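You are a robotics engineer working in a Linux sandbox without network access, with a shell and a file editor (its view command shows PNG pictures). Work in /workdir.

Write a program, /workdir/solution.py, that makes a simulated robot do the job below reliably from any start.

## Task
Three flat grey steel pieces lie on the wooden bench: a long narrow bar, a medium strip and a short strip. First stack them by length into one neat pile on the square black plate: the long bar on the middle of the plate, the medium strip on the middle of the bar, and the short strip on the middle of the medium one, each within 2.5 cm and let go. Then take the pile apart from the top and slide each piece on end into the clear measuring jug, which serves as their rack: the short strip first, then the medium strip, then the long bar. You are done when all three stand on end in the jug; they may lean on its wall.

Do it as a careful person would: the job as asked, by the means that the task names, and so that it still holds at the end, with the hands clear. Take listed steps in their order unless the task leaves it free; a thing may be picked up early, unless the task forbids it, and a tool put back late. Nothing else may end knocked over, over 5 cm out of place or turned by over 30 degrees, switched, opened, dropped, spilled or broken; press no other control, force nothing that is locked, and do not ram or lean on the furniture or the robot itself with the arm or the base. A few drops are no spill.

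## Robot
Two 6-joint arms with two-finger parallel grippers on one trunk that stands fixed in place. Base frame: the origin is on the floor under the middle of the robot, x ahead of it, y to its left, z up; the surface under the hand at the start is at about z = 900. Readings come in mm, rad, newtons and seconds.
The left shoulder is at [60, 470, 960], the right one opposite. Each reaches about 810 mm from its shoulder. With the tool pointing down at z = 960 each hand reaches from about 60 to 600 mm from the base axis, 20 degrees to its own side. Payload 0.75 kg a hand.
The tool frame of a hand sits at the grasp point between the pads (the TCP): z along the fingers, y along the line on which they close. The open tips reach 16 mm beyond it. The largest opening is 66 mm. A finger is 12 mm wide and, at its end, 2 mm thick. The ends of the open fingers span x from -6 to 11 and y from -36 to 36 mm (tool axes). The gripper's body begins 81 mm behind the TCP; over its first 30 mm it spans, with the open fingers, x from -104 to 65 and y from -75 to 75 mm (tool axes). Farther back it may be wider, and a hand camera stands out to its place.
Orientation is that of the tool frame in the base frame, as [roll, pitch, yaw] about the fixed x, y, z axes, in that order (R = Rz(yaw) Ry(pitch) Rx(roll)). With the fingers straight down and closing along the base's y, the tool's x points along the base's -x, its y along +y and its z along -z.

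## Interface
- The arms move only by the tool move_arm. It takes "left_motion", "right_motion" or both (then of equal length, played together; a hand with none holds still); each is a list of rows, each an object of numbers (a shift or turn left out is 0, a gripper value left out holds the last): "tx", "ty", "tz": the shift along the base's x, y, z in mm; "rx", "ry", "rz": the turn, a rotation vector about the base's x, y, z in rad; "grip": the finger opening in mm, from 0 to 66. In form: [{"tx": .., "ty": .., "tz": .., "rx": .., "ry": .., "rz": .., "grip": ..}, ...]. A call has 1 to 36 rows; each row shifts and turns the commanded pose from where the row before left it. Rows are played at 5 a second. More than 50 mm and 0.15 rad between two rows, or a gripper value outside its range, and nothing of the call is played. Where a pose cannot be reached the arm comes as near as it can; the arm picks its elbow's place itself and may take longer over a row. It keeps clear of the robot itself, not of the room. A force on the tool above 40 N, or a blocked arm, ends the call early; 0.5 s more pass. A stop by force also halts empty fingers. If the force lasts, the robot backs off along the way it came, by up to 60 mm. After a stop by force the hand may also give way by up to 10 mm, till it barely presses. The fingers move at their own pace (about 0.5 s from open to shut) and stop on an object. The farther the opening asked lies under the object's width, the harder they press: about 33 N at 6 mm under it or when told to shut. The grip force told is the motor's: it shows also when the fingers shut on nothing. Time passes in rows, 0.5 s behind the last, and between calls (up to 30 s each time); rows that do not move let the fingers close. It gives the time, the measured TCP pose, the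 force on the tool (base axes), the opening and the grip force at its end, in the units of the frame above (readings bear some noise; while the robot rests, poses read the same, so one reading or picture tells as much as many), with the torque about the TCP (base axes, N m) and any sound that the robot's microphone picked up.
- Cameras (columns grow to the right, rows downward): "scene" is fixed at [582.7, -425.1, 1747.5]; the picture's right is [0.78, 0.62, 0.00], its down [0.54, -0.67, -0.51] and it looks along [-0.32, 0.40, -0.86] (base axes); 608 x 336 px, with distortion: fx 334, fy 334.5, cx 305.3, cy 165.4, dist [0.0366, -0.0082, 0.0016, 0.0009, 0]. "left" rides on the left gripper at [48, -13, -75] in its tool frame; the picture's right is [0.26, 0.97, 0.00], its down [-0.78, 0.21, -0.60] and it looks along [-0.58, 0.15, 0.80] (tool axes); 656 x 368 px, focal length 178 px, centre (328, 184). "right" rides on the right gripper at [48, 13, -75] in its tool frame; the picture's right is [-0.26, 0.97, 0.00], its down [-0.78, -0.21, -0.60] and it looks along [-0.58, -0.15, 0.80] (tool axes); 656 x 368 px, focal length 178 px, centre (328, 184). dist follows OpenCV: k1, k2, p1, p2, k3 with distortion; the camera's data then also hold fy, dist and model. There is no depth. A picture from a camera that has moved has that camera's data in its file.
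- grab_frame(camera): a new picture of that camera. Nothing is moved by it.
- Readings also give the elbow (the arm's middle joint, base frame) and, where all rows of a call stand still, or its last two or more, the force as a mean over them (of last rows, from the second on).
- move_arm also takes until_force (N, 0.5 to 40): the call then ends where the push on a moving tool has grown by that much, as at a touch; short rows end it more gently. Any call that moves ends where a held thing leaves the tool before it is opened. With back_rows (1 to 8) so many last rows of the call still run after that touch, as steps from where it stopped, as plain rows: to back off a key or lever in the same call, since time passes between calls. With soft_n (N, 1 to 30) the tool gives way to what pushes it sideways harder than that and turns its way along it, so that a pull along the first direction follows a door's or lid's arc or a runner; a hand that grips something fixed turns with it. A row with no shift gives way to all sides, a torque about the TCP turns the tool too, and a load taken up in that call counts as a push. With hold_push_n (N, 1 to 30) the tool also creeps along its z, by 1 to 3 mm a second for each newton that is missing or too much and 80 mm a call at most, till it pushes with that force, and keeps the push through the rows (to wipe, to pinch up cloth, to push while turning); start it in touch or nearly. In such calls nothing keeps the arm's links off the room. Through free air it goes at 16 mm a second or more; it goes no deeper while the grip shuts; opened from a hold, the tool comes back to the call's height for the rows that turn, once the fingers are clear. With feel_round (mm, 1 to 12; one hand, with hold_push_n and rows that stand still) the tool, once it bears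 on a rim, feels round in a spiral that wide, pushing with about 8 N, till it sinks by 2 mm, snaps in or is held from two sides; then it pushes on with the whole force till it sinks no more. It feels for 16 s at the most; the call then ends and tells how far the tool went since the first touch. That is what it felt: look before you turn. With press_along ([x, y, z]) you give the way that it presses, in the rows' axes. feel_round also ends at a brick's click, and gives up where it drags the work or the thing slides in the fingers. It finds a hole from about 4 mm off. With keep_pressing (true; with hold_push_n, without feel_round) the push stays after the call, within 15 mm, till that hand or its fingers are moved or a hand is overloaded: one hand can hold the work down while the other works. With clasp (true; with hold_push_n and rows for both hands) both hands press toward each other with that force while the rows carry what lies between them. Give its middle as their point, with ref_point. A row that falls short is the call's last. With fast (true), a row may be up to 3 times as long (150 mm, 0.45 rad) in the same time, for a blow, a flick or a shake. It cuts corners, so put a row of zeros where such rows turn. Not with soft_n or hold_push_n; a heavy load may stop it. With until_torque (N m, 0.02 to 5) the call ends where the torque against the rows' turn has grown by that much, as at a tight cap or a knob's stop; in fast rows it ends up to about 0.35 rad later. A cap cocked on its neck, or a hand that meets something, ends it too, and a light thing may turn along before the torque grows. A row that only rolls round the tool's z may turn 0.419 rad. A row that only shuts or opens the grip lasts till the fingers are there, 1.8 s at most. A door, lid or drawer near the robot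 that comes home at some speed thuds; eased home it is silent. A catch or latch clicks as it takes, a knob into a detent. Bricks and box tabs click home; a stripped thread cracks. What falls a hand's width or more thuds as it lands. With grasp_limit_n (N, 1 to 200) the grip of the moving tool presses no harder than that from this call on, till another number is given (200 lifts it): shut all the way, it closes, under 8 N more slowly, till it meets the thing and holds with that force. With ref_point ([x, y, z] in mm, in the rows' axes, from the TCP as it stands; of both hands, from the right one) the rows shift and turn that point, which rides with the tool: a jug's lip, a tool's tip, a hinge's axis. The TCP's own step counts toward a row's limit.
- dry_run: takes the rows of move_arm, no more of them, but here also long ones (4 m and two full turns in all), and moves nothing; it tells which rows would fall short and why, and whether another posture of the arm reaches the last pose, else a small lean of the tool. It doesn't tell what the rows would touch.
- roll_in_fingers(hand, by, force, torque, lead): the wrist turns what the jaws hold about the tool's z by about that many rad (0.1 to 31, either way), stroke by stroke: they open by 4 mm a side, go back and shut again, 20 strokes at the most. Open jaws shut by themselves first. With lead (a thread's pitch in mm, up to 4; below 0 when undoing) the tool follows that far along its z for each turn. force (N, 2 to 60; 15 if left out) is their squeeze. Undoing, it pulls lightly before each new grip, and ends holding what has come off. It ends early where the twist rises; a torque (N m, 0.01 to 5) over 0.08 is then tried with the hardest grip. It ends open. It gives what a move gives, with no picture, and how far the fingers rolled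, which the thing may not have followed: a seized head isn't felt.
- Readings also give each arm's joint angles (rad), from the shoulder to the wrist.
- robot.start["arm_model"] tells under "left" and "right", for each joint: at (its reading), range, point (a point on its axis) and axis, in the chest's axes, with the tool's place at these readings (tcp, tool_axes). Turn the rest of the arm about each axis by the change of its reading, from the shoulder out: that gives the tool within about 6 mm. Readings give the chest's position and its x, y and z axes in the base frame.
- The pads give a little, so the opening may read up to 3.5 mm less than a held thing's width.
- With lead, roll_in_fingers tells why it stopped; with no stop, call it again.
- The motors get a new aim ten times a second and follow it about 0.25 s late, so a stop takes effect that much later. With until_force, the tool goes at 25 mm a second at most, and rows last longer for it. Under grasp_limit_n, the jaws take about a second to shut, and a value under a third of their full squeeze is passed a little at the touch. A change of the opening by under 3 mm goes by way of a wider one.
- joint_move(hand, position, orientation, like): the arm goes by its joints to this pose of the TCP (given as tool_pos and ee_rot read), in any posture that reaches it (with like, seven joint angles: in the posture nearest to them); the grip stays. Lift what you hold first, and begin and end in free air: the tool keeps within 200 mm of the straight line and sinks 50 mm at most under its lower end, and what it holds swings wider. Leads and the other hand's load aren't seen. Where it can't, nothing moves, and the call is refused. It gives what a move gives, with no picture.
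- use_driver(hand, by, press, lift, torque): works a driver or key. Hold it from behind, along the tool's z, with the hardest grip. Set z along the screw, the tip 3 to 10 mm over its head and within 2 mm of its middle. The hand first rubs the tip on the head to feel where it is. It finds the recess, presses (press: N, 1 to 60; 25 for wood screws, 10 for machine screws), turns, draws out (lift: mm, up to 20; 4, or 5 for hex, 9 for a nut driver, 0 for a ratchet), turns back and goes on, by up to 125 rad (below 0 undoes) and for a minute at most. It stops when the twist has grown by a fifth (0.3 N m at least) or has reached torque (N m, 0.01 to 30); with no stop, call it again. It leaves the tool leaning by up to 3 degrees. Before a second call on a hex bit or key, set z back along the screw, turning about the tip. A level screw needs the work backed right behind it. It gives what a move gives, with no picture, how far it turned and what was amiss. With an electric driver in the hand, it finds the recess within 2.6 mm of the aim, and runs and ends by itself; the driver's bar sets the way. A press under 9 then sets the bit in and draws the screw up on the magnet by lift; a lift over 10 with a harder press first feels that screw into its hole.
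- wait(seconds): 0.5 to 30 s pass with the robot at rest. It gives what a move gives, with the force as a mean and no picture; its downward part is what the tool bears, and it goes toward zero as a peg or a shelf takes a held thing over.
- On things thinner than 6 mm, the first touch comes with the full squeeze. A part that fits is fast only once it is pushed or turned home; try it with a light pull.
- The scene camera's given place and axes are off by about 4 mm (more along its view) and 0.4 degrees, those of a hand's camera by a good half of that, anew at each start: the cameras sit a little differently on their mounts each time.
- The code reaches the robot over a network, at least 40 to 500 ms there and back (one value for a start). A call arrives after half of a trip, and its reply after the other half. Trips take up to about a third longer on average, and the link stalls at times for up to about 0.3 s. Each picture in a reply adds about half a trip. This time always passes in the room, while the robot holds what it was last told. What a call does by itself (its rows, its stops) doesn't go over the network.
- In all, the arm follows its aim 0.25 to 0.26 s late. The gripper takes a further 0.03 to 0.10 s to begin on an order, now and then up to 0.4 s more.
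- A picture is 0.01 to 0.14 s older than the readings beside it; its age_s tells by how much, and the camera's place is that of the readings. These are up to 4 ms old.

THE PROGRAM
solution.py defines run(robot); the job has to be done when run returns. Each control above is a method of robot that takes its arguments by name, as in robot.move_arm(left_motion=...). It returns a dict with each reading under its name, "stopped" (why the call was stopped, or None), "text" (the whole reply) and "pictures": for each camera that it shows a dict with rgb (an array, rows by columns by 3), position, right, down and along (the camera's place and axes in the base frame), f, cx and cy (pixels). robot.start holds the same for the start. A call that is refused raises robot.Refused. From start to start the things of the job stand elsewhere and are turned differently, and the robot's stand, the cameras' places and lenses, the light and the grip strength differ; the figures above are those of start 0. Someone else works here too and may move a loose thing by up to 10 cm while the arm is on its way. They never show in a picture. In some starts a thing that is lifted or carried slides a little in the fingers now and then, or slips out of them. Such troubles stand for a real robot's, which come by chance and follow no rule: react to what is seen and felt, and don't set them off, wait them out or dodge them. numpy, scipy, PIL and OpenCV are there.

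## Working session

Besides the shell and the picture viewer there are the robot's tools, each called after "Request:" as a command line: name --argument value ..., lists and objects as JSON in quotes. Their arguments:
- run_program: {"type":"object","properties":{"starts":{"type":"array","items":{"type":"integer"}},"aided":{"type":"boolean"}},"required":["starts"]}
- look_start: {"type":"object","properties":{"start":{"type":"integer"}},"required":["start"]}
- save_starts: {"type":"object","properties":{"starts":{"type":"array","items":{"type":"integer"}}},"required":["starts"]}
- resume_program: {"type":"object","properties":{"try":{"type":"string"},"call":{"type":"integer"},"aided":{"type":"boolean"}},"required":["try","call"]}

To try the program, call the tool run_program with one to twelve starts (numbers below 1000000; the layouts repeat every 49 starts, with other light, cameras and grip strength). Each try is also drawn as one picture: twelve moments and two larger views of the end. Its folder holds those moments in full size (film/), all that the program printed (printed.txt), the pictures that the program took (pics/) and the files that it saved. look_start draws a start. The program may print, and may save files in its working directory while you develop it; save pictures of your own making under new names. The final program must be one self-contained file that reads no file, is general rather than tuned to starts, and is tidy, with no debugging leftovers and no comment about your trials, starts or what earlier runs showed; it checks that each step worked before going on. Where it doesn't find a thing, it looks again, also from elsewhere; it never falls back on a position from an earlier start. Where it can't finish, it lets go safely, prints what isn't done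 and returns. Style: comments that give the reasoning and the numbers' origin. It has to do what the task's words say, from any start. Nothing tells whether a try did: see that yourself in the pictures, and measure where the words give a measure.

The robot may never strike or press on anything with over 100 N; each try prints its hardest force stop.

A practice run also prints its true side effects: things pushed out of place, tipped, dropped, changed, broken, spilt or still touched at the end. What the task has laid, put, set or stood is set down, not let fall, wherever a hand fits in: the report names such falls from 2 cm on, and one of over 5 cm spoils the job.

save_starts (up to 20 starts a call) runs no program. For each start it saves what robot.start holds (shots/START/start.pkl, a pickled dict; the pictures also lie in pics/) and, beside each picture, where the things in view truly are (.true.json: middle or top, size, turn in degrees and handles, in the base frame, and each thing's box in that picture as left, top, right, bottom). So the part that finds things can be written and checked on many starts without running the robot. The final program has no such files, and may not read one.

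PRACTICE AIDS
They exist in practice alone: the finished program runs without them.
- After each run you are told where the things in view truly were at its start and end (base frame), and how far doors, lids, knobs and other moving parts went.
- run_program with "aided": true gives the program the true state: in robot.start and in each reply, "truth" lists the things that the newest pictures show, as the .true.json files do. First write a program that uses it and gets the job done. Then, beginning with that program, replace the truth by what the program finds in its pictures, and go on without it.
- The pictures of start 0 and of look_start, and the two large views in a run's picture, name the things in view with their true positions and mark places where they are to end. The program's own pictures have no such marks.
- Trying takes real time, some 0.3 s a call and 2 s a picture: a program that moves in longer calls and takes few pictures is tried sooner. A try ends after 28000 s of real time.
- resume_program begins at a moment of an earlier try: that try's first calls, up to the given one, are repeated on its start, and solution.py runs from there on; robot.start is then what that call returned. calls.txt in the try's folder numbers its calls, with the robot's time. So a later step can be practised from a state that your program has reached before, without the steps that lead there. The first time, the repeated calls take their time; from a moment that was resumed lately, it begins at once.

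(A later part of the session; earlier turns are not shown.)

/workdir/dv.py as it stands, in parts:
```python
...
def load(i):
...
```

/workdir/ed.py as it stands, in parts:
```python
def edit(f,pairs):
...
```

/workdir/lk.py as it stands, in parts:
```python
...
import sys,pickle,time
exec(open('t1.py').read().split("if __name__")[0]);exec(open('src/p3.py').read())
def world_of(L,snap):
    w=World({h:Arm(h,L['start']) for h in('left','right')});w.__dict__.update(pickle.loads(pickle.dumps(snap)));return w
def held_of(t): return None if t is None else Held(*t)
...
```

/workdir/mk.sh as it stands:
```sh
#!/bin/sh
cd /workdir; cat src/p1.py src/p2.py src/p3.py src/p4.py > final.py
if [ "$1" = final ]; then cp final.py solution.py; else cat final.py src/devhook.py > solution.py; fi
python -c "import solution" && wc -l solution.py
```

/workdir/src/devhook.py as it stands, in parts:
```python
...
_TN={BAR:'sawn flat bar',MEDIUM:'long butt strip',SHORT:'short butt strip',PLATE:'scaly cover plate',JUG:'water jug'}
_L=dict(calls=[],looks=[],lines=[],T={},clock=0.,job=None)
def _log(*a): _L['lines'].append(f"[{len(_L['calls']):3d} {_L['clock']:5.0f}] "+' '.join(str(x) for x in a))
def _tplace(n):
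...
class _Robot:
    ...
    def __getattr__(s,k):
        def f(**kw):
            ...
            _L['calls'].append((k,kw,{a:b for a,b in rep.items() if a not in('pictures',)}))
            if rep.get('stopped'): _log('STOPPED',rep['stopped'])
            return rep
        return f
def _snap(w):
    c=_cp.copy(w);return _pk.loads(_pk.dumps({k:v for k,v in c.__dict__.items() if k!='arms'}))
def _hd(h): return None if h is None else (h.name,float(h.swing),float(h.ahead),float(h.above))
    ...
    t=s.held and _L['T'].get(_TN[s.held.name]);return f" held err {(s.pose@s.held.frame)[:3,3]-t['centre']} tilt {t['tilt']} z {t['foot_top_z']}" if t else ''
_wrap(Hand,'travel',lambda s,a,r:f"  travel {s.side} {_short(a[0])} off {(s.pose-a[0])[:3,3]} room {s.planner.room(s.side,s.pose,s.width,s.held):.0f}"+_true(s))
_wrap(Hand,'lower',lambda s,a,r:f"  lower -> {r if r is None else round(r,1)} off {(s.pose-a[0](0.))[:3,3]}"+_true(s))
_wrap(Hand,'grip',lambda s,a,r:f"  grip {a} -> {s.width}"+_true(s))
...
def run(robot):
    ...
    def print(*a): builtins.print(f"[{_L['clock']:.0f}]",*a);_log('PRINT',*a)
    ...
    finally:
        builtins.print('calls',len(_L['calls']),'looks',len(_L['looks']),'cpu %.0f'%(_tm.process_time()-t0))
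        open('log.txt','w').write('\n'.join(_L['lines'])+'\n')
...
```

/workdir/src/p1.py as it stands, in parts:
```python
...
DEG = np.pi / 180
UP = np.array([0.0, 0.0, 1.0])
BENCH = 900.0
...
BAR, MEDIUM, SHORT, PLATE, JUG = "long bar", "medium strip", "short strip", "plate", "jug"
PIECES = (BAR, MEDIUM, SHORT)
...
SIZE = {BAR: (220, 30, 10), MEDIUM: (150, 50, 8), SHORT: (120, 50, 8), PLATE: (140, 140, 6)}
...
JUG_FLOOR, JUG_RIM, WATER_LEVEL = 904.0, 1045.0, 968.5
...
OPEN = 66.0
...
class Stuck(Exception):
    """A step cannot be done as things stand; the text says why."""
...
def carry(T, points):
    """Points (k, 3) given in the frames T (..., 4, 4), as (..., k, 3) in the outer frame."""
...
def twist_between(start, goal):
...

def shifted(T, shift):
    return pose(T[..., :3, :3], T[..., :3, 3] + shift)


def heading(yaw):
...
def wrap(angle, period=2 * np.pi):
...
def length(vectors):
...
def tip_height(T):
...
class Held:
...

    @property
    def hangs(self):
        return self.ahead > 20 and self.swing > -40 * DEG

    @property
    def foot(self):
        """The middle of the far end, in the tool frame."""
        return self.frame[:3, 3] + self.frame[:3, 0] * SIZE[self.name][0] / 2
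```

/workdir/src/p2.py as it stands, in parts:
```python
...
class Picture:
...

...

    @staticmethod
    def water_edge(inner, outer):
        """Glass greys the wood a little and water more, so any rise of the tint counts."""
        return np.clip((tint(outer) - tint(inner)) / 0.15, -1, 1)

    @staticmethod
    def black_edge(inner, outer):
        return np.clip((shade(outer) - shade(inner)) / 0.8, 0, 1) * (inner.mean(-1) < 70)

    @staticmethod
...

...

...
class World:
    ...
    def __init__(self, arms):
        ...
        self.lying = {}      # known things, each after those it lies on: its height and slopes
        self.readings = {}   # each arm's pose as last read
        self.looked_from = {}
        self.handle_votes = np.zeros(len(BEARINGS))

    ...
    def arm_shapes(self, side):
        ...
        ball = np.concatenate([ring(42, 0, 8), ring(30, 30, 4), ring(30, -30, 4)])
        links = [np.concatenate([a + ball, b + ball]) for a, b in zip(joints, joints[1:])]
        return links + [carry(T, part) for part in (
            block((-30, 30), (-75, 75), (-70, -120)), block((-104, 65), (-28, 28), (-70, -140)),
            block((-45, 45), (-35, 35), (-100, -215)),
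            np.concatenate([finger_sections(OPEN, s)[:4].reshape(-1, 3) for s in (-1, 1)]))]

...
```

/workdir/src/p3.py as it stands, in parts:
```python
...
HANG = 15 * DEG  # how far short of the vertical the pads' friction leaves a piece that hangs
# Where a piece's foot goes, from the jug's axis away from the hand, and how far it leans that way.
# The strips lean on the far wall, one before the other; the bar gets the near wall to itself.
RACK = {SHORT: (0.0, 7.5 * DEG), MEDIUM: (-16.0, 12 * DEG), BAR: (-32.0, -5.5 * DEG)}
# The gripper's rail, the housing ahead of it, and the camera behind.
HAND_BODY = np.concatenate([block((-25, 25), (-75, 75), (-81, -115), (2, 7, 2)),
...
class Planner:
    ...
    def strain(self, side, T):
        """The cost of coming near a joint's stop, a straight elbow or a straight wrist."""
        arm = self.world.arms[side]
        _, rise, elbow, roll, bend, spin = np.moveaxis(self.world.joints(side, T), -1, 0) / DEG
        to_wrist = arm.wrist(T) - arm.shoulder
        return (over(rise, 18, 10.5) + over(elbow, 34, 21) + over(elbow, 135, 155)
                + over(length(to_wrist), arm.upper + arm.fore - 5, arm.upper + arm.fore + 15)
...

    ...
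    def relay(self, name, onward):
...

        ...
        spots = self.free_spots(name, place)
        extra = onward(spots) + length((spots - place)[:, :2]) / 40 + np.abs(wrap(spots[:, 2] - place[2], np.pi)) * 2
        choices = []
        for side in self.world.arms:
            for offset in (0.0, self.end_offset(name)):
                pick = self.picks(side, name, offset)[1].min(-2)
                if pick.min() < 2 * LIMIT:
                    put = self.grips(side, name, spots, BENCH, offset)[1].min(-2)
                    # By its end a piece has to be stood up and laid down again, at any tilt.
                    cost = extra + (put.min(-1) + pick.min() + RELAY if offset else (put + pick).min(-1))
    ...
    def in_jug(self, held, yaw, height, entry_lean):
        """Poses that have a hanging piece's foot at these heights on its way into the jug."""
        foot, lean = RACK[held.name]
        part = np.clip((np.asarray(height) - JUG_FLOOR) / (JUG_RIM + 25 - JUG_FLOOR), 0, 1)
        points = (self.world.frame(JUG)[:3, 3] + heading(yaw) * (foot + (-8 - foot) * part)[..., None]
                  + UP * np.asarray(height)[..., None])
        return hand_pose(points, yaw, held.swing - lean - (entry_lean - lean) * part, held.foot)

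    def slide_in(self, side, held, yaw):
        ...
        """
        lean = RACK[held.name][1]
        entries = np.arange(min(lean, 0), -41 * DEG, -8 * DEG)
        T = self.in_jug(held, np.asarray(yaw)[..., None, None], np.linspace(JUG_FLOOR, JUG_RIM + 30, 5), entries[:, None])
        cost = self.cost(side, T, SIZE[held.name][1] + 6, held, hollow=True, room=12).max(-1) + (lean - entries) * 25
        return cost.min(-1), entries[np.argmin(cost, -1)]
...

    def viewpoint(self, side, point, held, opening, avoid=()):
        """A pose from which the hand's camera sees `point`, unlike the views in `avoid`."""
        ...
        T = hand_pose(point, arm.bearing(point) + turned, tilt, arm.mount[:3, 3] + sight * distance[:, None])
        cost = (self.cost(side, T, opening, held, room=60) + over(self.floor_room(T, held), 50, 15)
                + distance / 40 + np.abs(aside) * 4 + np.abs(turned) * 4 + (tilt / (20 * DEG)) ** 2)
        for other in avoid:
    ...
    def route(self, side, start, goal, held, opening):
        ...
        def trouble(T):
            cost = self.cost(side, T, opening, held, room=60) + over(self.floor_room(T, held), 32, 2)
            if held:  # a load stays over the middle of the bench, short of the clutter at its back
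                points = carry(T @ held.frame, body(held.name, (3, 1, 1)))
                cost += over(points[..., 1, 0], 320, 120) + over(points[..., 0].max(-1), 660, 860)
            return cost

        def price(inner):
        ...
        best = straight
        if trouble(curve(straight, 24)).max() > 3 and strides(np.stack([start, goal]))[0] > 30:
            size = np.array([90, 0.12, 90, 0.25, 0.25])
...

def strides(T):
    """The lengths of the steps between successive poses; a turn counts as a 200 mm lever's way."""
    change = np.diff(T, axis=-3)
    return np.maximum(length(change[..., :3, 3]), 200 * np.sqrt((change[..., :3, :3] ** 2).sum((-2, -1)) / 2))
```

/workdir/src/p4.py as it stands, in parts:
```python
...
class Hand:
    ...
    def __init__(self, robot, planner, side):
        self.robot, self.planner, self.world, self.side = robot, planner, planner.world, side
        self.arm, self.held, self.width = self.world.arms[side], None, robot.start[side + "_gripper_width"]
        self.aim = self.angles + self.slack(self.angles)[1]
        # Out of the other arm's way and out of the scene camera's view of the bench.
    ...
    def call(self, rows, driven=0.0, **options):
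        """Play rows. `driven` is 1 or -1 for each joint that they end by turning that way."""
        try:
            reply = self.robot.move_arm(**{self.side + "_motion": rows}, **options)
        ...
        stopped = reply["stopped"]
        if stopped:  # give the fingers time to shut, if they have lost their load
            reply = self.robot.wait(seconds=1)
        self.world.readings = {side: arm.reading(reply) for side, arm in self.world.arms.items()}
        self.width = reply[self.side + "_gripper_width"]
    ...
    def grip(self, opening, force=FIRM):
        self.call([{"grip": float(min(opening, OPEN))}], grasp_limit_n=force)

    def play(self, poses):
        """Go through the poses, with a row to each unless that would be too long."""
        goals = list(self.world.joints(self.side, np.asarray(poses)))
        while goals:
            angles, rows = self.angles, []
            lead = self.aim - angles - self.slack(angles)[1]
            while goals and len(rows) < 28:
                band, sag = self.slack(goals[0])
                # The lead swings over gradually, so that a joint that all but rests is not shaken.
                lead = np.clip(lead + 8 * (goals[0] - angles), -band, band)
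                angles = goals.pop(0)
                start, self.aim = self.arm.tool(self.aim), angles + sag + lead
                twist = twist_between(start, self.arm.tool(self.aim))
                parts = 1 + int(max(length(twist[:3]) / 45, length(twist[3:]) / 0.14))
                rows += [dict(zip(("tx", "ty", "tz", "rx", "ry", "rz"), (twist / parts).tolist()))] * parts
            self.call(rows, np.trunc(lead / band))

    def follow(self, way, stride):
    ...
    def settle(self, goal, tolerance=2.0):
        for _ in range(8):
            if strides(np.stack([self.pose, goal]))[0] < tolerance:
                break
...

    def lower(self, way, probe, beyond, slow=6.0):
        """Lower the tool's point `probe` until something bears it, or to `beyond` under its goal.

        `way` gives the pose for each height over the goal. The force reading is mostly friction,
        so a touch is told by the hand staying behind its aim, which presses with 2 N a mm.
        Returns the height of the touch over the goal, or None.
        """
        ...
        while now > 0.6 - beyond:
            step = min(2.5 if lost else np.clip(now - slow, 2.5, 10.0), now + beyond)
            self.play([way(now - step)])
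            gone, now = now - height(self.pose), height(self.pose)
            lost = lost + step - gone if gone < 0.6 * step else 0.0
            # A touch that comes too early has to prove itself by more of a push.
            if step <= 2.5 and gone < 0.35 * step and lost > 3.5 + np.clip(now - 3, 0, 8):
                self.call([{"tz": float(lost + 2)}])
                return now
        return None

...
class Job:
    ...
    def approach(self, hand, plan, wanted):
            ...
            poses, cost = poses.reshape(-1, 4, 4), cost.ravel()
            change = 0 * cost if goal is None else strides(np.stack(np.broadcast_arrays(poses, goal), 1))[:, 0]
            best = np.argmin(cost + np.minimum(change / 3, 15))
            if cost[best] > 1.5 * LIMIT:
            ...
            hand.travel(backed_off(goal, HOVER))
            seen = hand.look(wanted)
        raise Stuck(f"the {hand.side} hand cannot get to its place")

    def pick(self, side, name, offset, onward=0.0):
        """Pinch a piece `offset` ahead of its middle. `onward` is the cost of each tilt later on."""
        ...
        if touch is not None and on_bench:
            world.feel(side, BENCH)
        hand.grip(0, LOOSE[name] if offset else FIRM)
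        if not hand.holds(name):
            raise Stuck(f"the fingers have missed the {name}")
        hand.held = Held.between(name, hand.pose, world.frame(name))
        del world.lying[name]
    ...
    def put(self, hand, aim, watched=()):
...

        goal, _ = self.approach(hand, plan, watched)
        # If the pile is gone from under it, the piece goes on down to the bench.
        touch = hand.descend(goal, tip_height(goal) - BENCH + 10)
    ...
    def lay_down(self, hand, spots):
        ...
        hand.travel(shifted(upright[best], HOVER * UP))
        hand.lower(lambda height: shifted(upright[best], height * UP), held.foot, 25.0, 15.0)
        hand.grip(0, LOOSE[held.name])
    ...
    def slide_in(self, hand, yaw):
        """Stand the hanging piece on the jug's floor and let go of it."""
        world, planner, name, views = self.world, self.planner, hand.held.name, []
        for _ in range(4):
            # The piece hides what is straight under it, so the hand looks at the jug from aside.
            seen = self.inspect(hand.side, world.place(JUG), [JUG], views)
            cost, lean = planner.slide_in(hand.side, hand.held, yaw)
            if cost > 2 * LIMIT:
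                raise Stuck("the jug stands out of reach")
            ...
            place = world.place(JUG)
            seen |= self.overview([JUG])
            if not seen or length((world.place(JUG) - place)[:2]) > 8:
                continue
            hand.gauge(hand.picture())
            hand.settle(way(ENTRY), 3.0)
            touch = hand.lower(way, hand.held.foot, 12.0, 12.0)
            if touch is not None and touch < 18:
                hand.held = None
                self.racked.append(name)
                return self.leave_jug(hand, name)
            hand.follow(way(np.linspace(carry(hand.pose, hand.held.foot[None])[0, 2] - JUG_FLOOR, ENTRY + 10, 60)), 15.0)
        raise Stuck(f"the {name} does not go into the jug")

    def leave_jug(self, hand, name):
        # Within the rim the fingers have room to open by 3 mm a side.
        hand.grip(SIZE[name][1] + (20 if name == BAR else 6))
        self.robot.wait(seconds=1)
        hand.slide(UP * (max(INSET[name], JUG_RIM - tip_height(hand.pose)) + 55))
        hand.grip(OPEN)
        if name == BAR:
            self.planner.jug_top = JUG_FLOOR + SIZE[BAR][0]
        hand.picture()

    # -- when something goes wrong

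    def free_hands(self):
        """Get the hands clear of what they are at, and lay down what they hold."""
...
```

View /workdir/dev/a.png

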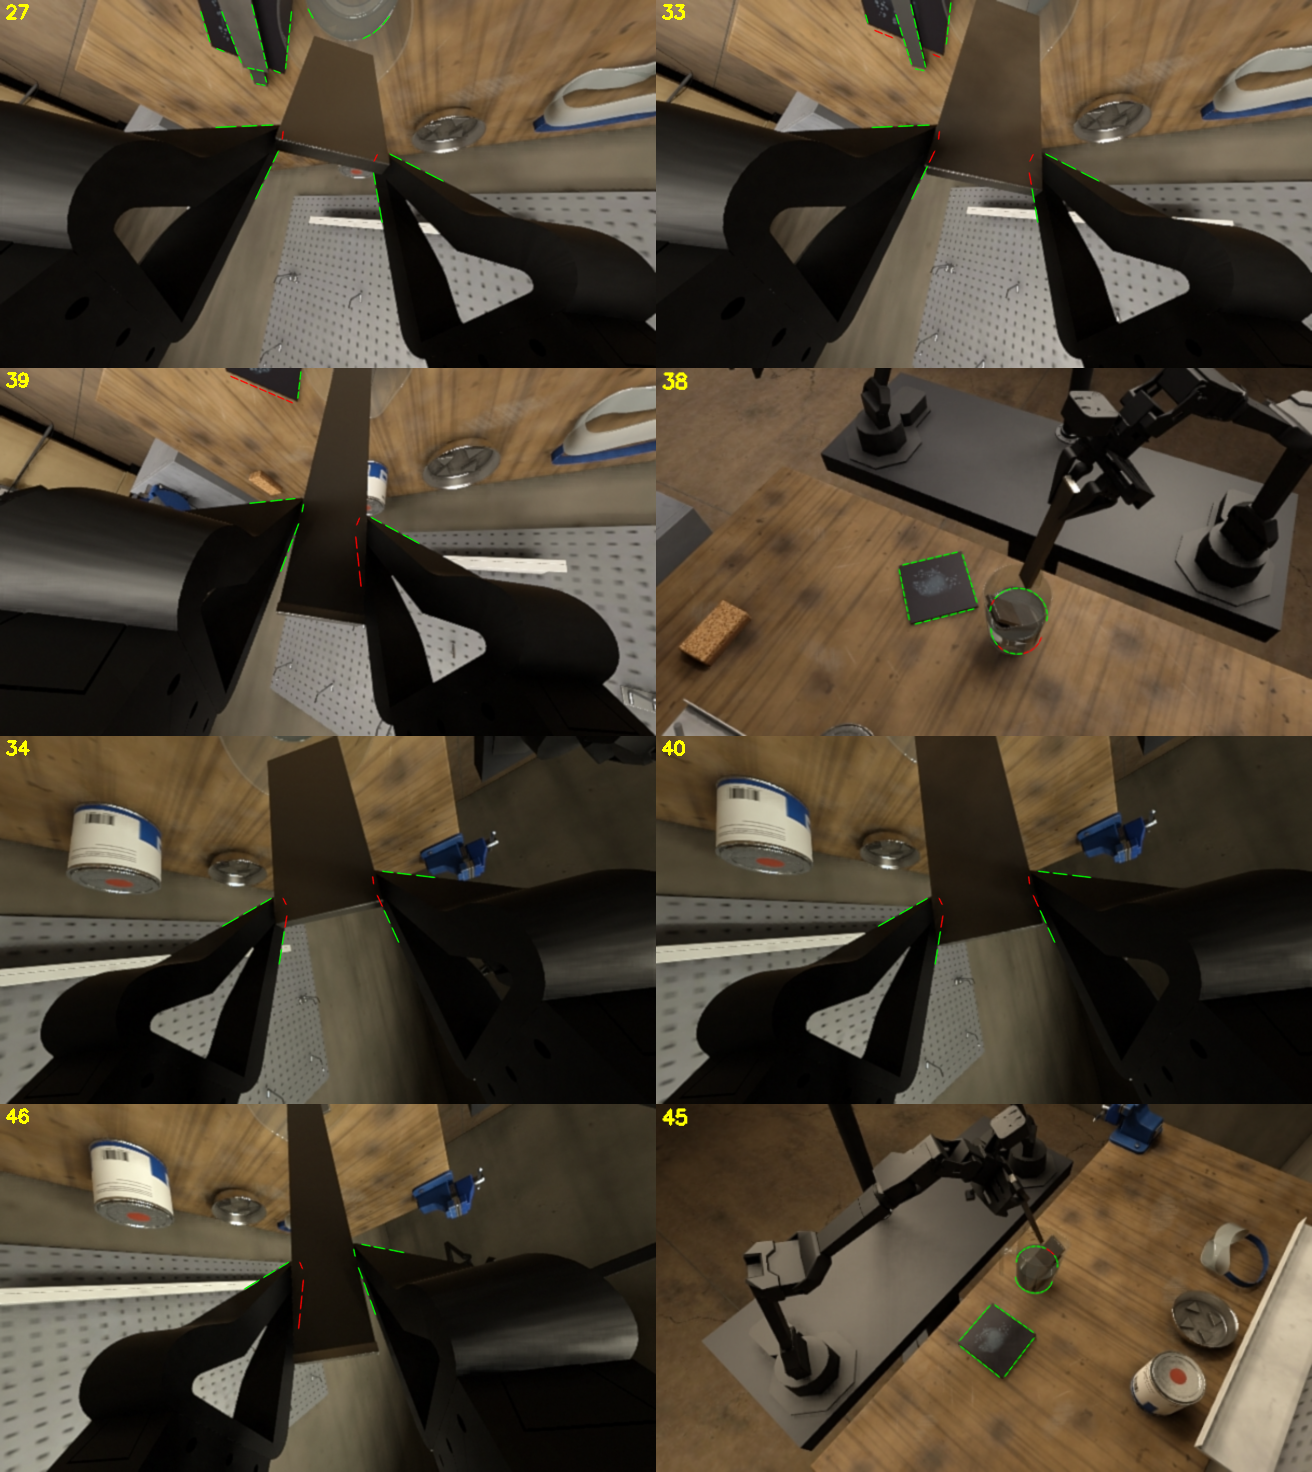

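```bash
cd /workdir; export OMP_NUM_THREADS=1; python lk.py runs/011_start13 10 13 16 7 && cp dev/a.png dev/b.png; python lk.py runs/011_start0 12 26 ; python - <<'EOF'
import cv2,numpy as np,pickle
cv2.imwrite('/workdir/dev/a.png',np.vstack([cv2.imread('/workdir/dev/b.png'),cv2.imread('/workdir/dev/a.png')]))
P=[]
for i in range(49):
    s=pickle.load(open(f'/workdir/shots/{i}/start.pkl','rb'));P.append(s['pictures']['scene']['position'])
print(np.round(P).astype(int).tolist())
EOF
```

```text
[[583, -425, 1748], [676, -608, 1934], [775, -353, 1674], [474, 912, 2034], [687, 617, 1781], [730, 584, 2034], [599, 527, 1658], [689, 424, 1713], [730, -379, 1759], [551, 576, 1620], [730, 582, 1738], [684, 369, 1746], [394, 627, 1568], [827, 230, 1725], [529, -507, 1842], [713, 534, 1633], [725, 376, 1772], [562, 638, 1681], [437, 710, 1554], [390, -537, 1630], [663, 712, 1459], [764, -373, 1740], [727, 426, 1826], [591, 446, 1894], [712, 495, 1704], [552, 767, 2047], [466, 563, 1664], [541, 742, 1572], [474, 959, 1764], [739, 621, 1711], [613, 473, 1906], [556, 650, 1640], [695, 827, 1769], [640, 647, 1522], [271, 478, 1837], [788, 674, 1515], [758, -436, 1790], [501, 451, 1773], [-356, -379, 1490], [594, 500, 1799], [760, 712, 1905], [486, 439, 1810], [759, 522, 1706], [528, 603, 1719], [718, 451, 1907], [469, 910, 1901], [-136, 433, 1747], [206, 413, 1883], [544, 451, 1797]]
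```

View /workdir/dev/a.png

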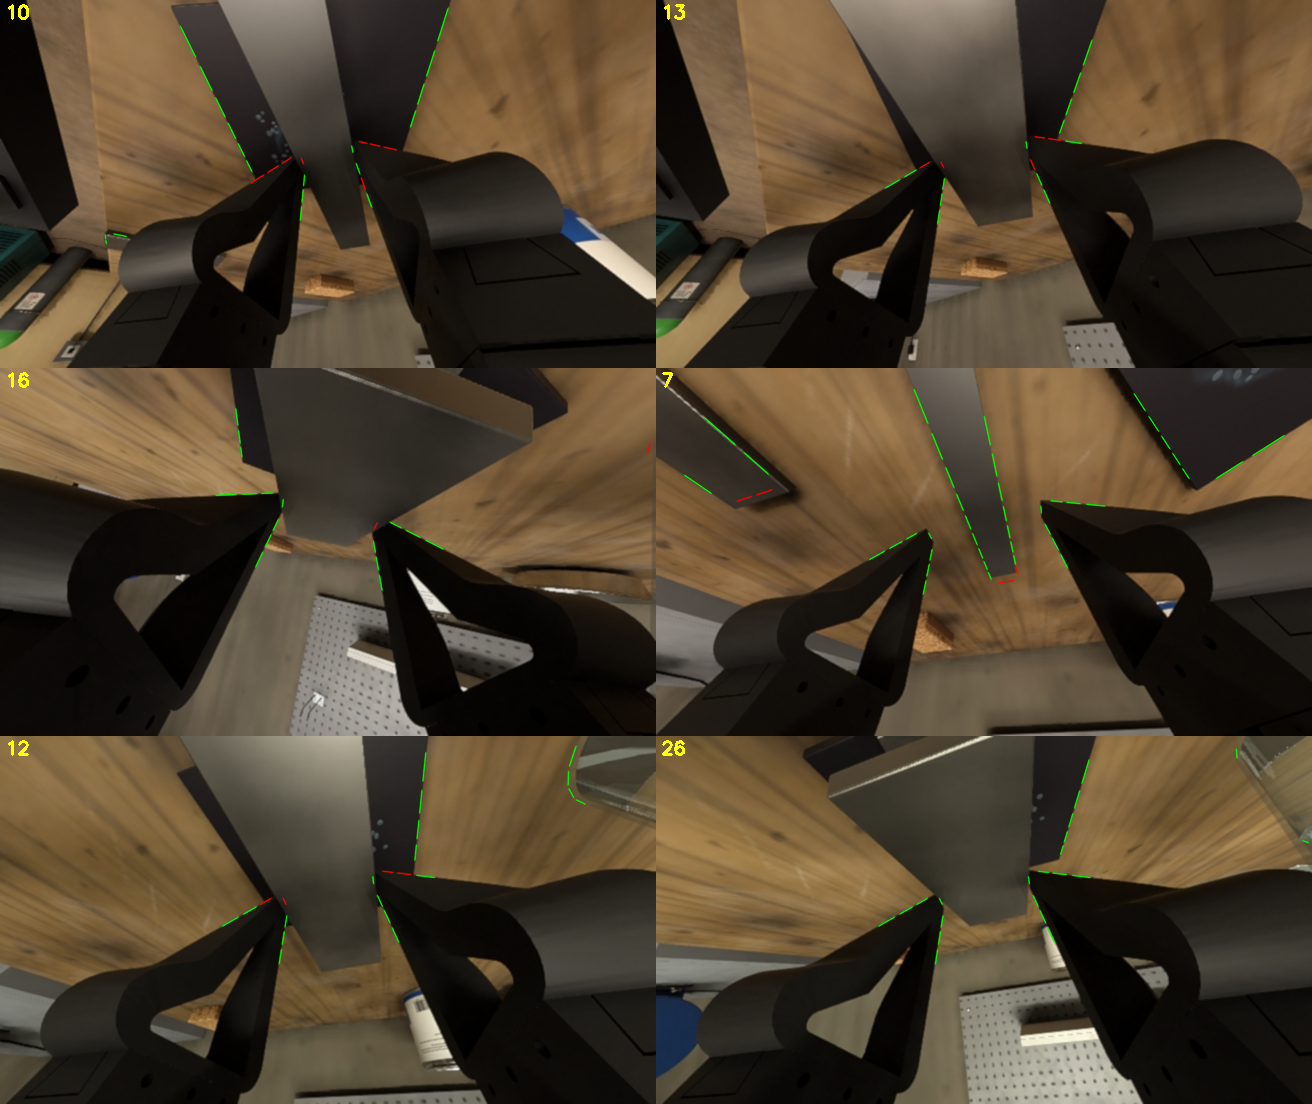

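```bash
cd /workdir; python - <<'EOF'
import pickle
L=pickle.load(open('/workdir/runs/011_start13/log.pkl','rb'))
last=None
for i,(k,kw,r) in enumerate(L['calls'][:60]):
    for t in r.get('truth') or []:
        if t['name']=='sawn flat bar' and t['centre']!=last: last=t['centre'];print(i+1,k,list(kw),t['centre'],t['yaw'],r.get('clock'),r.get('right_tool_pos'))
EOF
cut -c1-330 runs/011_start13/log.txt | sed -n 4,22p
```

```text
1 move_arm ['left_motion'] [496.0, -238.0, 905.0] -180.0 1.9 [304.0, -181.9, 1090.1]
40 move_arm ['right_motion'] [491.0, -239.0, 905.0] 180.0 81.7 [490.4, -241.1, 960.6]
41 grab_frame ['camera'] [457.0, -243.0, 905.0] 179.0 None None
42 move_arm ['right_motion'] [401.0, -250.0, 905.0] 179.0 84.3 [487.5, -241.8, 960.0]
[  7    14]   look#0 scene cam [-0.3 -0.4  0.4] conf jug,lon,med,pla,sho pla=1.00 lon=1.00 med=1.00 sho=1.00 jug=0.75 seen jug,lon,med,pla,sho pla[-2.3 -0.8 -0.3] lon[-2.7  1.7  0.1] med[-3.7  1.9  0.3] sho[-1.7 -0.1 -0.1] jug[-1.9 -0.2  0. ] H24 12.0s
[ 10    30]   travel right [ 389. -398. 1074.] yt[15. -0.] off [-2.3 -1.3  0.6] room 357
[ 11    30]   look#1 right cam [-1.3  3.3  0.1] conf f,lon,med,pla  seen  pla[-0.5 -2.  -0.4] lon[-1.2 -0.2  0.3] med[-1.1 -0.1 -0. ] sho[-0.4 -1.4 -0.1] jug[-0.4 -1.5  0. ] H24 0.7s
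[ 14    36]   travel right [ 442. -152. 1044.] yt[28. 10.] off [ 0.  -2.2  0. ] room 122
[ 15    36]   look#2 right cam [-1.5 -3.3 -2.2] conf f,pla  seen  pla[-1.2 -1.7 -0.3] lon[-1.6 -1.1  0.3] med[-1.9 -1.  -0.1] sho[-0.  -1.1 -0.1] jug[ 0.1 -1.1  0. ] H24 0.3s
[ 18    42]   travel right [ 300. -560. 1180.] yt[-0. 20.] off [ 0.2  0.9 -0.4] room 562
[ 21    47]   travel left [ 442.  272. 1074.] yt[-29.  10.] off [ 3.2 -0.7  1.1] room 56
[ 22    47]   look#3 left cam [ 6.7 -0.2 -3.8] conf f,jug,pla,sho  seen  pla[-2.  -1.5 -0.3] lon[-2.2 -0.8  0.4] med[-2.4 -0.9 -0. ] sho[-1.6 -0.4 -0.1] jug[-0.9 -1.1  0. ] H29 0.7s
[ 25    56]   travel left [ 321.  -91. 1034.] yt[-56.  30.] off [ 0.2 -2.5 -0.1] room 72
[ 26    56]   look#4 left cam [-2.6 -0.3  1.2] conf f,lon,med,pla  seen  pla[-1.6 -1.6 -0.3] lon[-1.8 -1.   0.4] med[-1.9 -1.1 -0. ] sho[-1.4 -0.5 -0.1] jug[-0.7 -1.4  0. ] H29 0.5s
[ 29    63]   travel left [ 431.  147. 1121.] yt[-42.  10.] off [-0.3  0.   1.7] room 61
[ 30    63]   look#5 left cam [ 0.7 -1.2  0.6] conf f,jug,pla,sho  seen jug pla[-1.6 -1.9 -0.2] lon[-1.8 -1.2  0.4] med[-1.9 -1.3 -0. ] sho[-1.3 -0.7 -0.2] jug[-0.8 -1.3  0. ] H11 0.5s
[ 33    67]   travel left [ 233.   44. 1186.] yt[-42.  20.] off [-1.1  0.5  0.8] room 161
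[ 34    67]   look#6 left cam [-0.5  0.8 -0.8] conf f,jug,pla,sho  seen jug pla[-1.7 -2.2 -0.2] lon[-1.8 -1.6  0.4] med[-2.  -1.7 -0. ] sho[-1.4 -0.9 -0.2] jug[-0.7 -1.4  0. ] H5 0.5s
[ 34    67] pick  right long bar 0.00 
[ 37    76]   travel left [ 300.  560. 1180.] yt[-0. 20.] off [ 0.9  0.4 -1.6] room 394
[ 40    82]   travel right [ 489. -240.  962.] yt[ 0. 10.] off [-0.6 -0.5 -0.7] room 219
[ 41    82]   look#7 right cam [3.3 1.8 0.1] conf f,med,pla lon=0.48/13 seen  pla[-2.5 -2.1 -0.3] lon[36.2  2.9  1.2] med[-2.9 -1.7 -0. ] sho[-1.7 -0.9 -0.2] jug[-1.2 -1.4  0. ] H5 1.4s
[ 42    84] PRINT Trying again: the long bar does not lie as it did.
```

```bash
cd /workdir; cat > e2.py <<'EOF'
from ed import edit
edit('src/p2.py',[
('''        self.readings = {}   # each arm's pose as last read
''','''        self.readings = {}   # each arm's pose as last read
        self.loads = dict.fromkeys(arms)
'''),
('''        links = [np.concatenate([a + ball, b + ball]) for a, b in zip(joints, joints[1:])]
''','''        links = [np.concatenate([a + ball, b + ball]) for a, b in zip(joints, joints[1:])]
        if self.loads[side]:
            links.append(carry(T @ self.loads[side].frame, body(self.loads[side].name)))
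'''),
])
edit('src/p3.py',[
('''# Where a piece's foot goes, from the jug's axis away from the hand, and how far it leans that way.
# The strips lean on the far wall, one before the other; the bar gets the near wall to itself.
RACK = {SHORT: (0.0, 7.5 * DEG), MEDIUM: (-16.0, 12 * DEG), BAR: (-32.0, -5.5 * DEG)}
''','''# Where a piece's foot and the pinch on it go, from the jug's axis away from the hand. Down the middle
# the fingers have most room, and at this lean each piece settles against the far wall. The foot of
# the next one slides down its face, swivelling in the fingers, so that they come to lean like books.
FOOT, PINCH = -12.0, 8.0
'''),
('''        """The cost of coming near a joint's stop, a straight elbow or a straight wrist."""
''','''        """The cost of coming near a joint's stop, a straight wrist or a straight elbow.

        With the elbow bent by under 45 degrees, friction alone reads as nearly the 40 N that stop a move.
        """
'''),
('over(elbow, 34, 21)','over(elbow, 52, 20)'),
('''        foot, lean = RACK[held.name]
        part = np.clip((np.asarray(height) - JUG_FLOOR) / (JUG_RIM + 25 - JUG_FLOOR), 0, 1)
        points = (self.world.frame(JUG)[:3, 3] + heading(yaw) * (foot + (-8 - foot) * part)[..., None]
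                  + UP * np.asarray(height)[..., None])
        return''','''        lean = (PINCH - FOOT) / (SIZE[held.name][0] - INSET[held.name])
        part = np.clip((np.asarray(height) - JUG_FLOOR) / (JUG_RIM + 25 - JUG_FLOOR), 0, 1)
        points = self.world.frame(JUG)[:3, 3] + heading(yaw) * FOOT + UP * np.asarray(height)[..., None]
        return'''),
('''        lean = RACK[held.name][1]
        entries = np.arange(min(lean, 0), -41 * DEG, -8 * DEG)
''','''        entries = np.arange(0, -41, -8) * DEG
'''),
('''room=12).max(-1) + (lean - entries) * 25''','''room=12).max(-1) - entries * 25'''),
('''        extra = onward(spots) + length((spots - place)[:, :2]) / 40 + np.abs(wrap(spots[:, 2] - place[2], np.pi)) * 2
        choices = []
        for side in self.world.arms:
            for offset in (0.0, self.end_offset(name)):
                pick = self.picks(side, name, offset)[1].min(-2)
                if pick.min() < 2 * LIMIT:
                    put = self.grips(side, name, spots, BENCH, offset)[1].min(-2)
''','''        centred = {side: self.grips(side, name, spots, BENCH, 0.0)[1].min(-2) for side in self.world.arms}
        # A spot may also serve as the start of one more relay, with the hand at another tilt.
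        extra = onward(spots) + np.zeros(len(spots))
        extra = np.minimum.reduce([extra] + [RELAY + (cost + (cost + extra[:, None]).min(0)).min(-1)
                                             for cost in centred.values()])
        extra += length((spots - place)[:, :2]) / 40 + np.abs(wrap(spots[:, 2] - place[2], np.pi)) * 2
        choices = []
        for side in self.world.arms:
            for offset in (0.0, self.end_offset(name)):
                pick = self.picks(side, name, offset)[1].min(-2)
                if pick.min() < 2 * LIMIT:
                    put = self.grips(side, name, spots, BENCH, offset)[1].min(-2) if offset else centred[side]
'''),
('''        cost = (self.cost(side, T, opening, held, room=60) + over(self.floor_room(T, held), 50, 15)
''','''        cost = (self.cost(side, T, opening, held, room=60) + over(self.floor_room(T, held), 50, 15) + self.astray(T, held)
'''),
('''    def viewpoint(self''','''    @staticmethod
    def astray(T, held):
        """The cost of leaving the bench's middle, for the robot's mast or for the clutter at the back."""
        if not held:
            return over(length(T[..., :2, 3]), 240, 130)
        points = carry(T @ held.frame, body(held.name, (3, 1, 1)))
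        return over(points[..., 1, 0], 320, 120) + over(points[..., 0].max(-1), 660, 860)

    def viewpoint(self'''),
('''            cost = self.cost(side, T, opening, held, room=60) + over(self.floor_room(T, held), 32, 2)
            if held:  # a load stays over the middle of the bench, short of the clutter at its back
                points = carry(T @ held.frame, body(held.name, (3, 1, 1)))
                cost += over(points[..., 1, 0], 320, 120) + over(points[..., 0].max(-1), 660, 860)
            return cost
''','''            return (self.cost(side, T, opening, held, room=60) + over(self.floor_room(T, held), 32, 2)
                    + self.astray(T, held))
'''),
])
edit('src/p4.py',[
('''        self.arm, self.held, self.width = self.world.arms[side], None, robot.start[side + "_gripper_width"]
''','''        self.arm, self.width = self.world.arms[side], robot.start[side + "_gripper_width"]
'''),
('''    @property
    def angles(self):
''','''    @property
    def held(self):
        return self.world.loads[self.side]

    @held.setter
    def held(self, held):
        self.world.loads[self.side] = held

    @property
    def angles(self):
'''),
('''        """Play rows. `driven` is 1 or -1 for each joint that they end by turning that way."""
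''','''        """Play rows, and return why they were stopped, if they were.

        `driven` is 1 or -1 for each joint that the rows end by turning that way.
        """
'''),
('''        if stopped:
            raise Stuck(f"the {self.side} arm was stopped: {stopped}")
''','''        return stopped
'''),
('''        self.call([{"grip": float(min(opening, OPEN))}], grasp_limit_n=force)
''','''        for _ in range(3):
            if not self.call([{"grip": float(min(opening, OPEN))}], grasp_limit_n=force):
                return
        raise Stuck(f"the {self.side} hand's fingers keep being stopped")
'''),
('''    def play(self, poses):
        """Go through the poses, with a row to each unless that would be too long."""
        goals = list(self.world.joints(self.side, np.asarray(poses)))
        while goals:
            angles, rows = self.angles, []
            lead = self.aim - angles - self.slack(angles)[1]
            while goals and len(rows) < 28:
                band, sag = self.slack(goals[0])
                # The lead swings over gradually, so that a joint that all but rests is not shaken.
                lead = np.clip(lead + 8 * (goals[0] - angles), -band, band)
                angles = goals.pop(0)
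                start, self.aim = self.arm.tool(self.aim), angles + sag + lead
                twist = twist_between(start, self.arm.tool(self.aim))
                parts = 1 + int(max(length(twist[:3]) / 45, length(twist[3:]) / 0.14))
                rows += [dict(zip(("tx", "ty", "tz", "rx", "ry", "rz"), (twist / parts).tolist()))] * parts
            self.call(rows, np.trunc(lead / band))
''','''    def advance(self, poses):
        """Go through as many of the poses as fit into a call. Returns their number, or 0 on a stop."""
        angles, rows, count = self.angles, [], 0
        lead = self.aim - angles - self.slack(angles)[1]
        for goal in self.world.joints(self.side, np.asarray(poses)):
            band, sag = self.slack(goal)
            # The lead swings over gradually, so that a joint that all but rests is not shaken.
            lead = np.clip(lead + 6 * (goal - angles), -band, band)
            start, angles, self.aim = self.aim, goal, goal + sag + lead
            twist = twist_between(self.arm.tool(start), self.arm.tool(self.aim))
            # A stretched arm turns its joints slowly, or their drag would read as a collision.
            pace = np.interp(goal[2], [35 * DEG, 70 * DEG], [0.03, 0.2])
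            parts = 1 + int(min(max(length(twist[:3]) / 45, length(twist[3:]) / 0.14,
                                    np.abs(self.aim - start)[:3].max() / pace), 11))
            rows += [dict(zip(("tx", "ty", "tz", "rx", "ry", "rz"), (twist / parts).tolist()))] * parts
            count += 1
            if len(rows) > 24:
                break
        return 0 if self.call(rows, np.trunc(lead / band)) else count

    def play(self, poses):
        """Go through the poses. Friction alone can stop a move, so it takes four stops to give up."""
        poses, stops = np.asarray(poses), 0
        while len(poses):
            count = self.advance(poses)
            if not count:
                stops, count = stops + 1, np.argmin(apart(poses, self.pose))
            if stops == 4:
                raise Stuck(f"the {self.side} arm is blocked")
            poses = poses[count:]
'''),
('''            if strides(np.stack([self.pose, goal]))[0] < tolerance:''','''            if apart(self.pose, goal) < tolerance:'''),
('''    def lower(self, way, probe, beyond, slow=6.0):
''','''    def lower(self, way, probe, beyond, push=3.5):
'''),
('''        so a touch is told by the hand staying behind its aim, which presses with 2 N a mm.
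''','''        so a touch is told by the hand staying `push` mm behind its aim, which presses with 2 N a mm.
'''),
('''            step = min(2.5 if lost else np.clip(now - slow, 2.5, 10.0), now + beyond)
            self.play([way(now - step)])
''','''            step = min(2.5 if lost else np.clip(now - 6, 2.5, 10.0), now + beyond)
            stopped = not self.advance([way(now - step)])
'''),
('''            if step <= 2.5 and gone < 0.35 * step and lost > 3.5 + np.clip(now - 3, 0, 8):
                self.call([{"tz": float(lost + 2)}])
                return now
''','''            if step <= 2.5 and gone < 0.35 * step and lost > max(push, min(now, 11)):
                if not stopped:  # a stop has taken the push off already
                    self.call([{"tz": float(lost - 1)}])
                return now
'''),
('''            change = 0 * cost if goal is None else strides(np.stack(np.broadcast_arrays(poses, goal), 1))[:, 0]
''','''            change = 0 * cost if goal is None else apart(poses, goal)
'''),
('''            seen = hand.look(wanted)
        raise''','''            seen = hand.look(wanted)
            if wanted and not seen:
                seen = self.overview(wanted)
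        raise'''),
('''            world.feel(side, BENCH)
''','''            world.feel(side, BENCH)
        place = world.place(name)
        if name not in hand.look([name]) or length((world.place(name) - place)[:2]) > 8:
            raise Stuck(f"the {name} has moved from between the fingers")
'''),
('''        goal, _ = self.approach(hand, plan, watched)
''','''        goal, seen = self.approach(hand, plan, watched)
        if watched and not seen:  # the load hides too much, so look from aside
            if not self.inspect(hand.side, world.place(PLATE), watched, []):
                raise Stuck("the plate does not lie as it did")
            goal, _ = self.approach(hand, plan, ())
'''),
('''held.foot, 25.0, 15.0)''','''held.foot, 25.0)'''),
('''        world, planner, name, views = self.world, self.planner, hand.held.name, []
        for _ in range(4):
            # The piece hides what is straight under it, so the hand looks at the jug from aside.
            seen = self.inspect(hand.side, world.place(JUG), [JUG], views)
            cost, lean = planner.slide_in(hand.side, hand.held, yaw)
''','''        world, planner, name, views, seen = self.world, self.planner, hand.held.name, [], set()
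        for _ in range(5):
            cost, lean = planner.slide_in(hand.side, hand.held, yaw)
'''),
('''            seen |= self.overview([JUG])
            if not seen or length((world.place(JUG) - place)[:2]) > 8:
                continue
            hand.gauge(hand.picture())
            hand.settle(way(ENTRY), 3.0)
            touch = hand.lower(way, hand.held.foot, 12.0, 12.0)
            if touch is not None and touch < 18:
                hand.held = None
                self.racked.append(name)
                return self.leave_jug(hand, name)
            hand.follow(way(np.linspace(carry(hand.pose, hand.held.foot[None])[0, 2] - JUG_FLOOR, ENTRY + 10, 60)), 15.0)
        raise Stuck(f"the {name} does not go into the jug")

    def leave_jug(self, hand, name):
        # Within the rim the fingers have room to open by 3 mm a side.
        hand.grip(SIZE[name][1] + (20 if name == BAR else 6))
        self.robot.wait(seconds=1)
        hand.slide(UP * (max(INSET[name], JUG_RIM - tip_height(hand.pose)) + 55))
        hand.grip(OPEN)
        if name == BAR:
            self.planner.jug_top = JUG_FLOOR + SIZE[BAR][0]
        hand.picture()
''','''            seen |= self.overview([JUG])
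            if not seen:  # from here the hand's camera cannot see the jug
                seen = self.inspect(hand.side, place, [JUG], views)
                continue
            if length((world.place(JUG) - place)[:2]) > 8:
                continue
            hand.gauge(hand.picture())
            hand.settle(way(ENTRY), 3.0)
            # It takes some 20 N to wedge the foot in between the wall and the foot of the piece before.
            touch = hand.lower(way, hand.held.foot, 22.0, 10.0 if self.racked else 3.5)
            way_out = way(np.linspace(-22.0 if touch is None else touch, ENTRY, 60))
            if touch is not None and touch < 25:
                return self.leave_jug(hand, way_out[:40])
            hand.follow(way_out, 15.0)
        raise Stuck(f"the {name} does not go into the jug")

    def leave_jug(self, hand, way_out):
        name, hand.held = hand.held.name, None
        self.racked.append(name)
        # Within the rim the fingers have room to open by 3 mm a side.
        hand.grip(SIZE[name][1] + (20 if name == BAR else 6))
        hand.follow(way_out, 12.0)
        hand.grip(OPEN)
        if name == BAR:
            self.planner.jug_top = JUG_FLOOR + SIZE[BAR][0]
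'''),
])
edit('src/p3.py',[
('''def strides(T):
    """The lengths of the steps between successive poses; a turn counts as a 200 mm lever's way."""
    change = np.diff(T, axis=-3)
    return np.maximum(length(change[..., :3, 3]), 200 * np.sqrt((change[..., :3, :3] ** 2).sum((-2, -1)) / 2))
''',''),
('and strides(np.stack([start, goal]))[0] > 30','and apart(start, goal) > 30')])
s=open('src/p3.py').read().rstrip()+'\n';open('src/p3.py','w').write(s)
edit('src/p1.py',[
('''def shifted(T, shift):''','''def apart(a, b):
    """How far poses lie from each other; a turn counts as the way of a 200 mm lever."""
    change = a - b
    return np.maximum(length(change[..., :3, 3]), 200 * np.sqrt((change[..., :3, :3] ** 2).sum((-2, -1)) / 2))


def strides(T):
    return apart(T[..., 1:, :, :], T[..., :-1, :, :])


def shifted(T, shift):''')])
edit('src/devhook.py',[
("def _snap(w):\n    c=_cp.copy(w);return _pk.loads(_pk.dumps({k:v for k,v in c.__dict__.items() if k!='arms'}))",
 "def _snap(w):\n    c=_cp.copy(w);c.loads={k:_hd(v) for k,v in w.loads.items()};return _pk.loads(_pk.dumps({k:v for k,v in c.__dict__.items() if k!='arms'}))"),
("if rep.get('stopped'): _log('STOPPED',rep['stopped'])","if rep.get('stopped'): _log('STOPPED',rep['stopped'][:90])"),
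("room {s.planner.room(s.side,s.pose,s.width,s.held):.0f}\"","room {s.planner.room(s.side,s.pose,s.width,s.held):.0f} el {s.angles[2]/DEG:.0f}\""),
("off {(s.pose-a[0](0.))[:3,3]}\"","off {(s.pose-a[0](0.))[:3,3]} el {s.angles[2]/DEG:.0f}\""),
("        builtins.print('calls'","        if _L['T']: builtins.print('END',*[(n[:3],_L['T'][_TN[n]]['tilt'],_L['T'][_TN[n]]['foot_top_z'][0],int(length((np.array(_L['T'][_TN[n]]['centre'])-_tplace(JUG))[:2]))) for n in PIECES])\n        builtins.print('calls'"),
])
edit('lk.py',[("w.__dict__.update(pickle.loads(pickle.dumps(snap)));return w","w.__dict__.update(pickle.loads(pickle.dumps(snap)));w.loads={k:held_of(v) for k,v in w.loads.items()};return w")])
EOF
python e2.py && ./mk.sh; cat t6.py
```

```text
1958 solution.py
exec(open('t1.py').read().split("if __name__")[0]);exec(open('src/p3.py').read())
for i in range(int(sys.argv[1]),49,2):
    s,T=load(i);w=World({h:Arm(h,s) for h in('left','right')});w.readings={h:a.reading(s) for h,a in w.arms.items()};t0=time.time()
    for n in (PLATE,JUG)+PIECES: w.put(n,tplace(T,n))
    w.handle_votes=-20*(np.abs(wrap(BEARINGS-w.place(JUG)[2]))>6*DEG);p=Planner(w)
    line=f'{i:2d} pick'
    for n in PIECES:
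        c={h:p.picks(h,n,0.)[1] for h in w.arms};h=min(c,key=lambda h:c[h].min());k=np.unravel_index(c[h].argmin(),c[h].shape);line+=f' {h[0]}{c[h].min():.0f}/{TILTS[k[1]]/DEG:.0f}'
    line+=' short off '+' '.join(f'{min(p.picks("left",SHORT,o)[1].min(),999):.0f}' for o in(-45,-30,-15,15,30,45)) if c[h].min()>30 else ''
    y=p.pile_yaw();pl=np.r_[w.place(PLATE)[:2],y];line+=f' | pile {y/DEG:.0f} crowd {p.crowding(BAR,pl,[PLATE]):.0f}'
    for h in w.arms:
        r,ry=p.rack_yaw(h);line+=f' | {h[0]} put {min(999,p.grips(h,SHORT,pl,924,0.)[1].min()):.0f} end '+','.join(f'{min(999,p.grips(h,n,pl,p.pile_height(n),p.end_offset(n))[1].min()):.0f}' for n in PIECES[::-1])+f' rack {min(r,999):.0f}'
        if h=='left': line+=' sw '+','.join(f'{p.best_swing(h,n,ry)[1]/DEG:.0f}' for n in PIECES[::-1])
    print(line,'%.0fs'%(time.time()-t0),flush=True)
```

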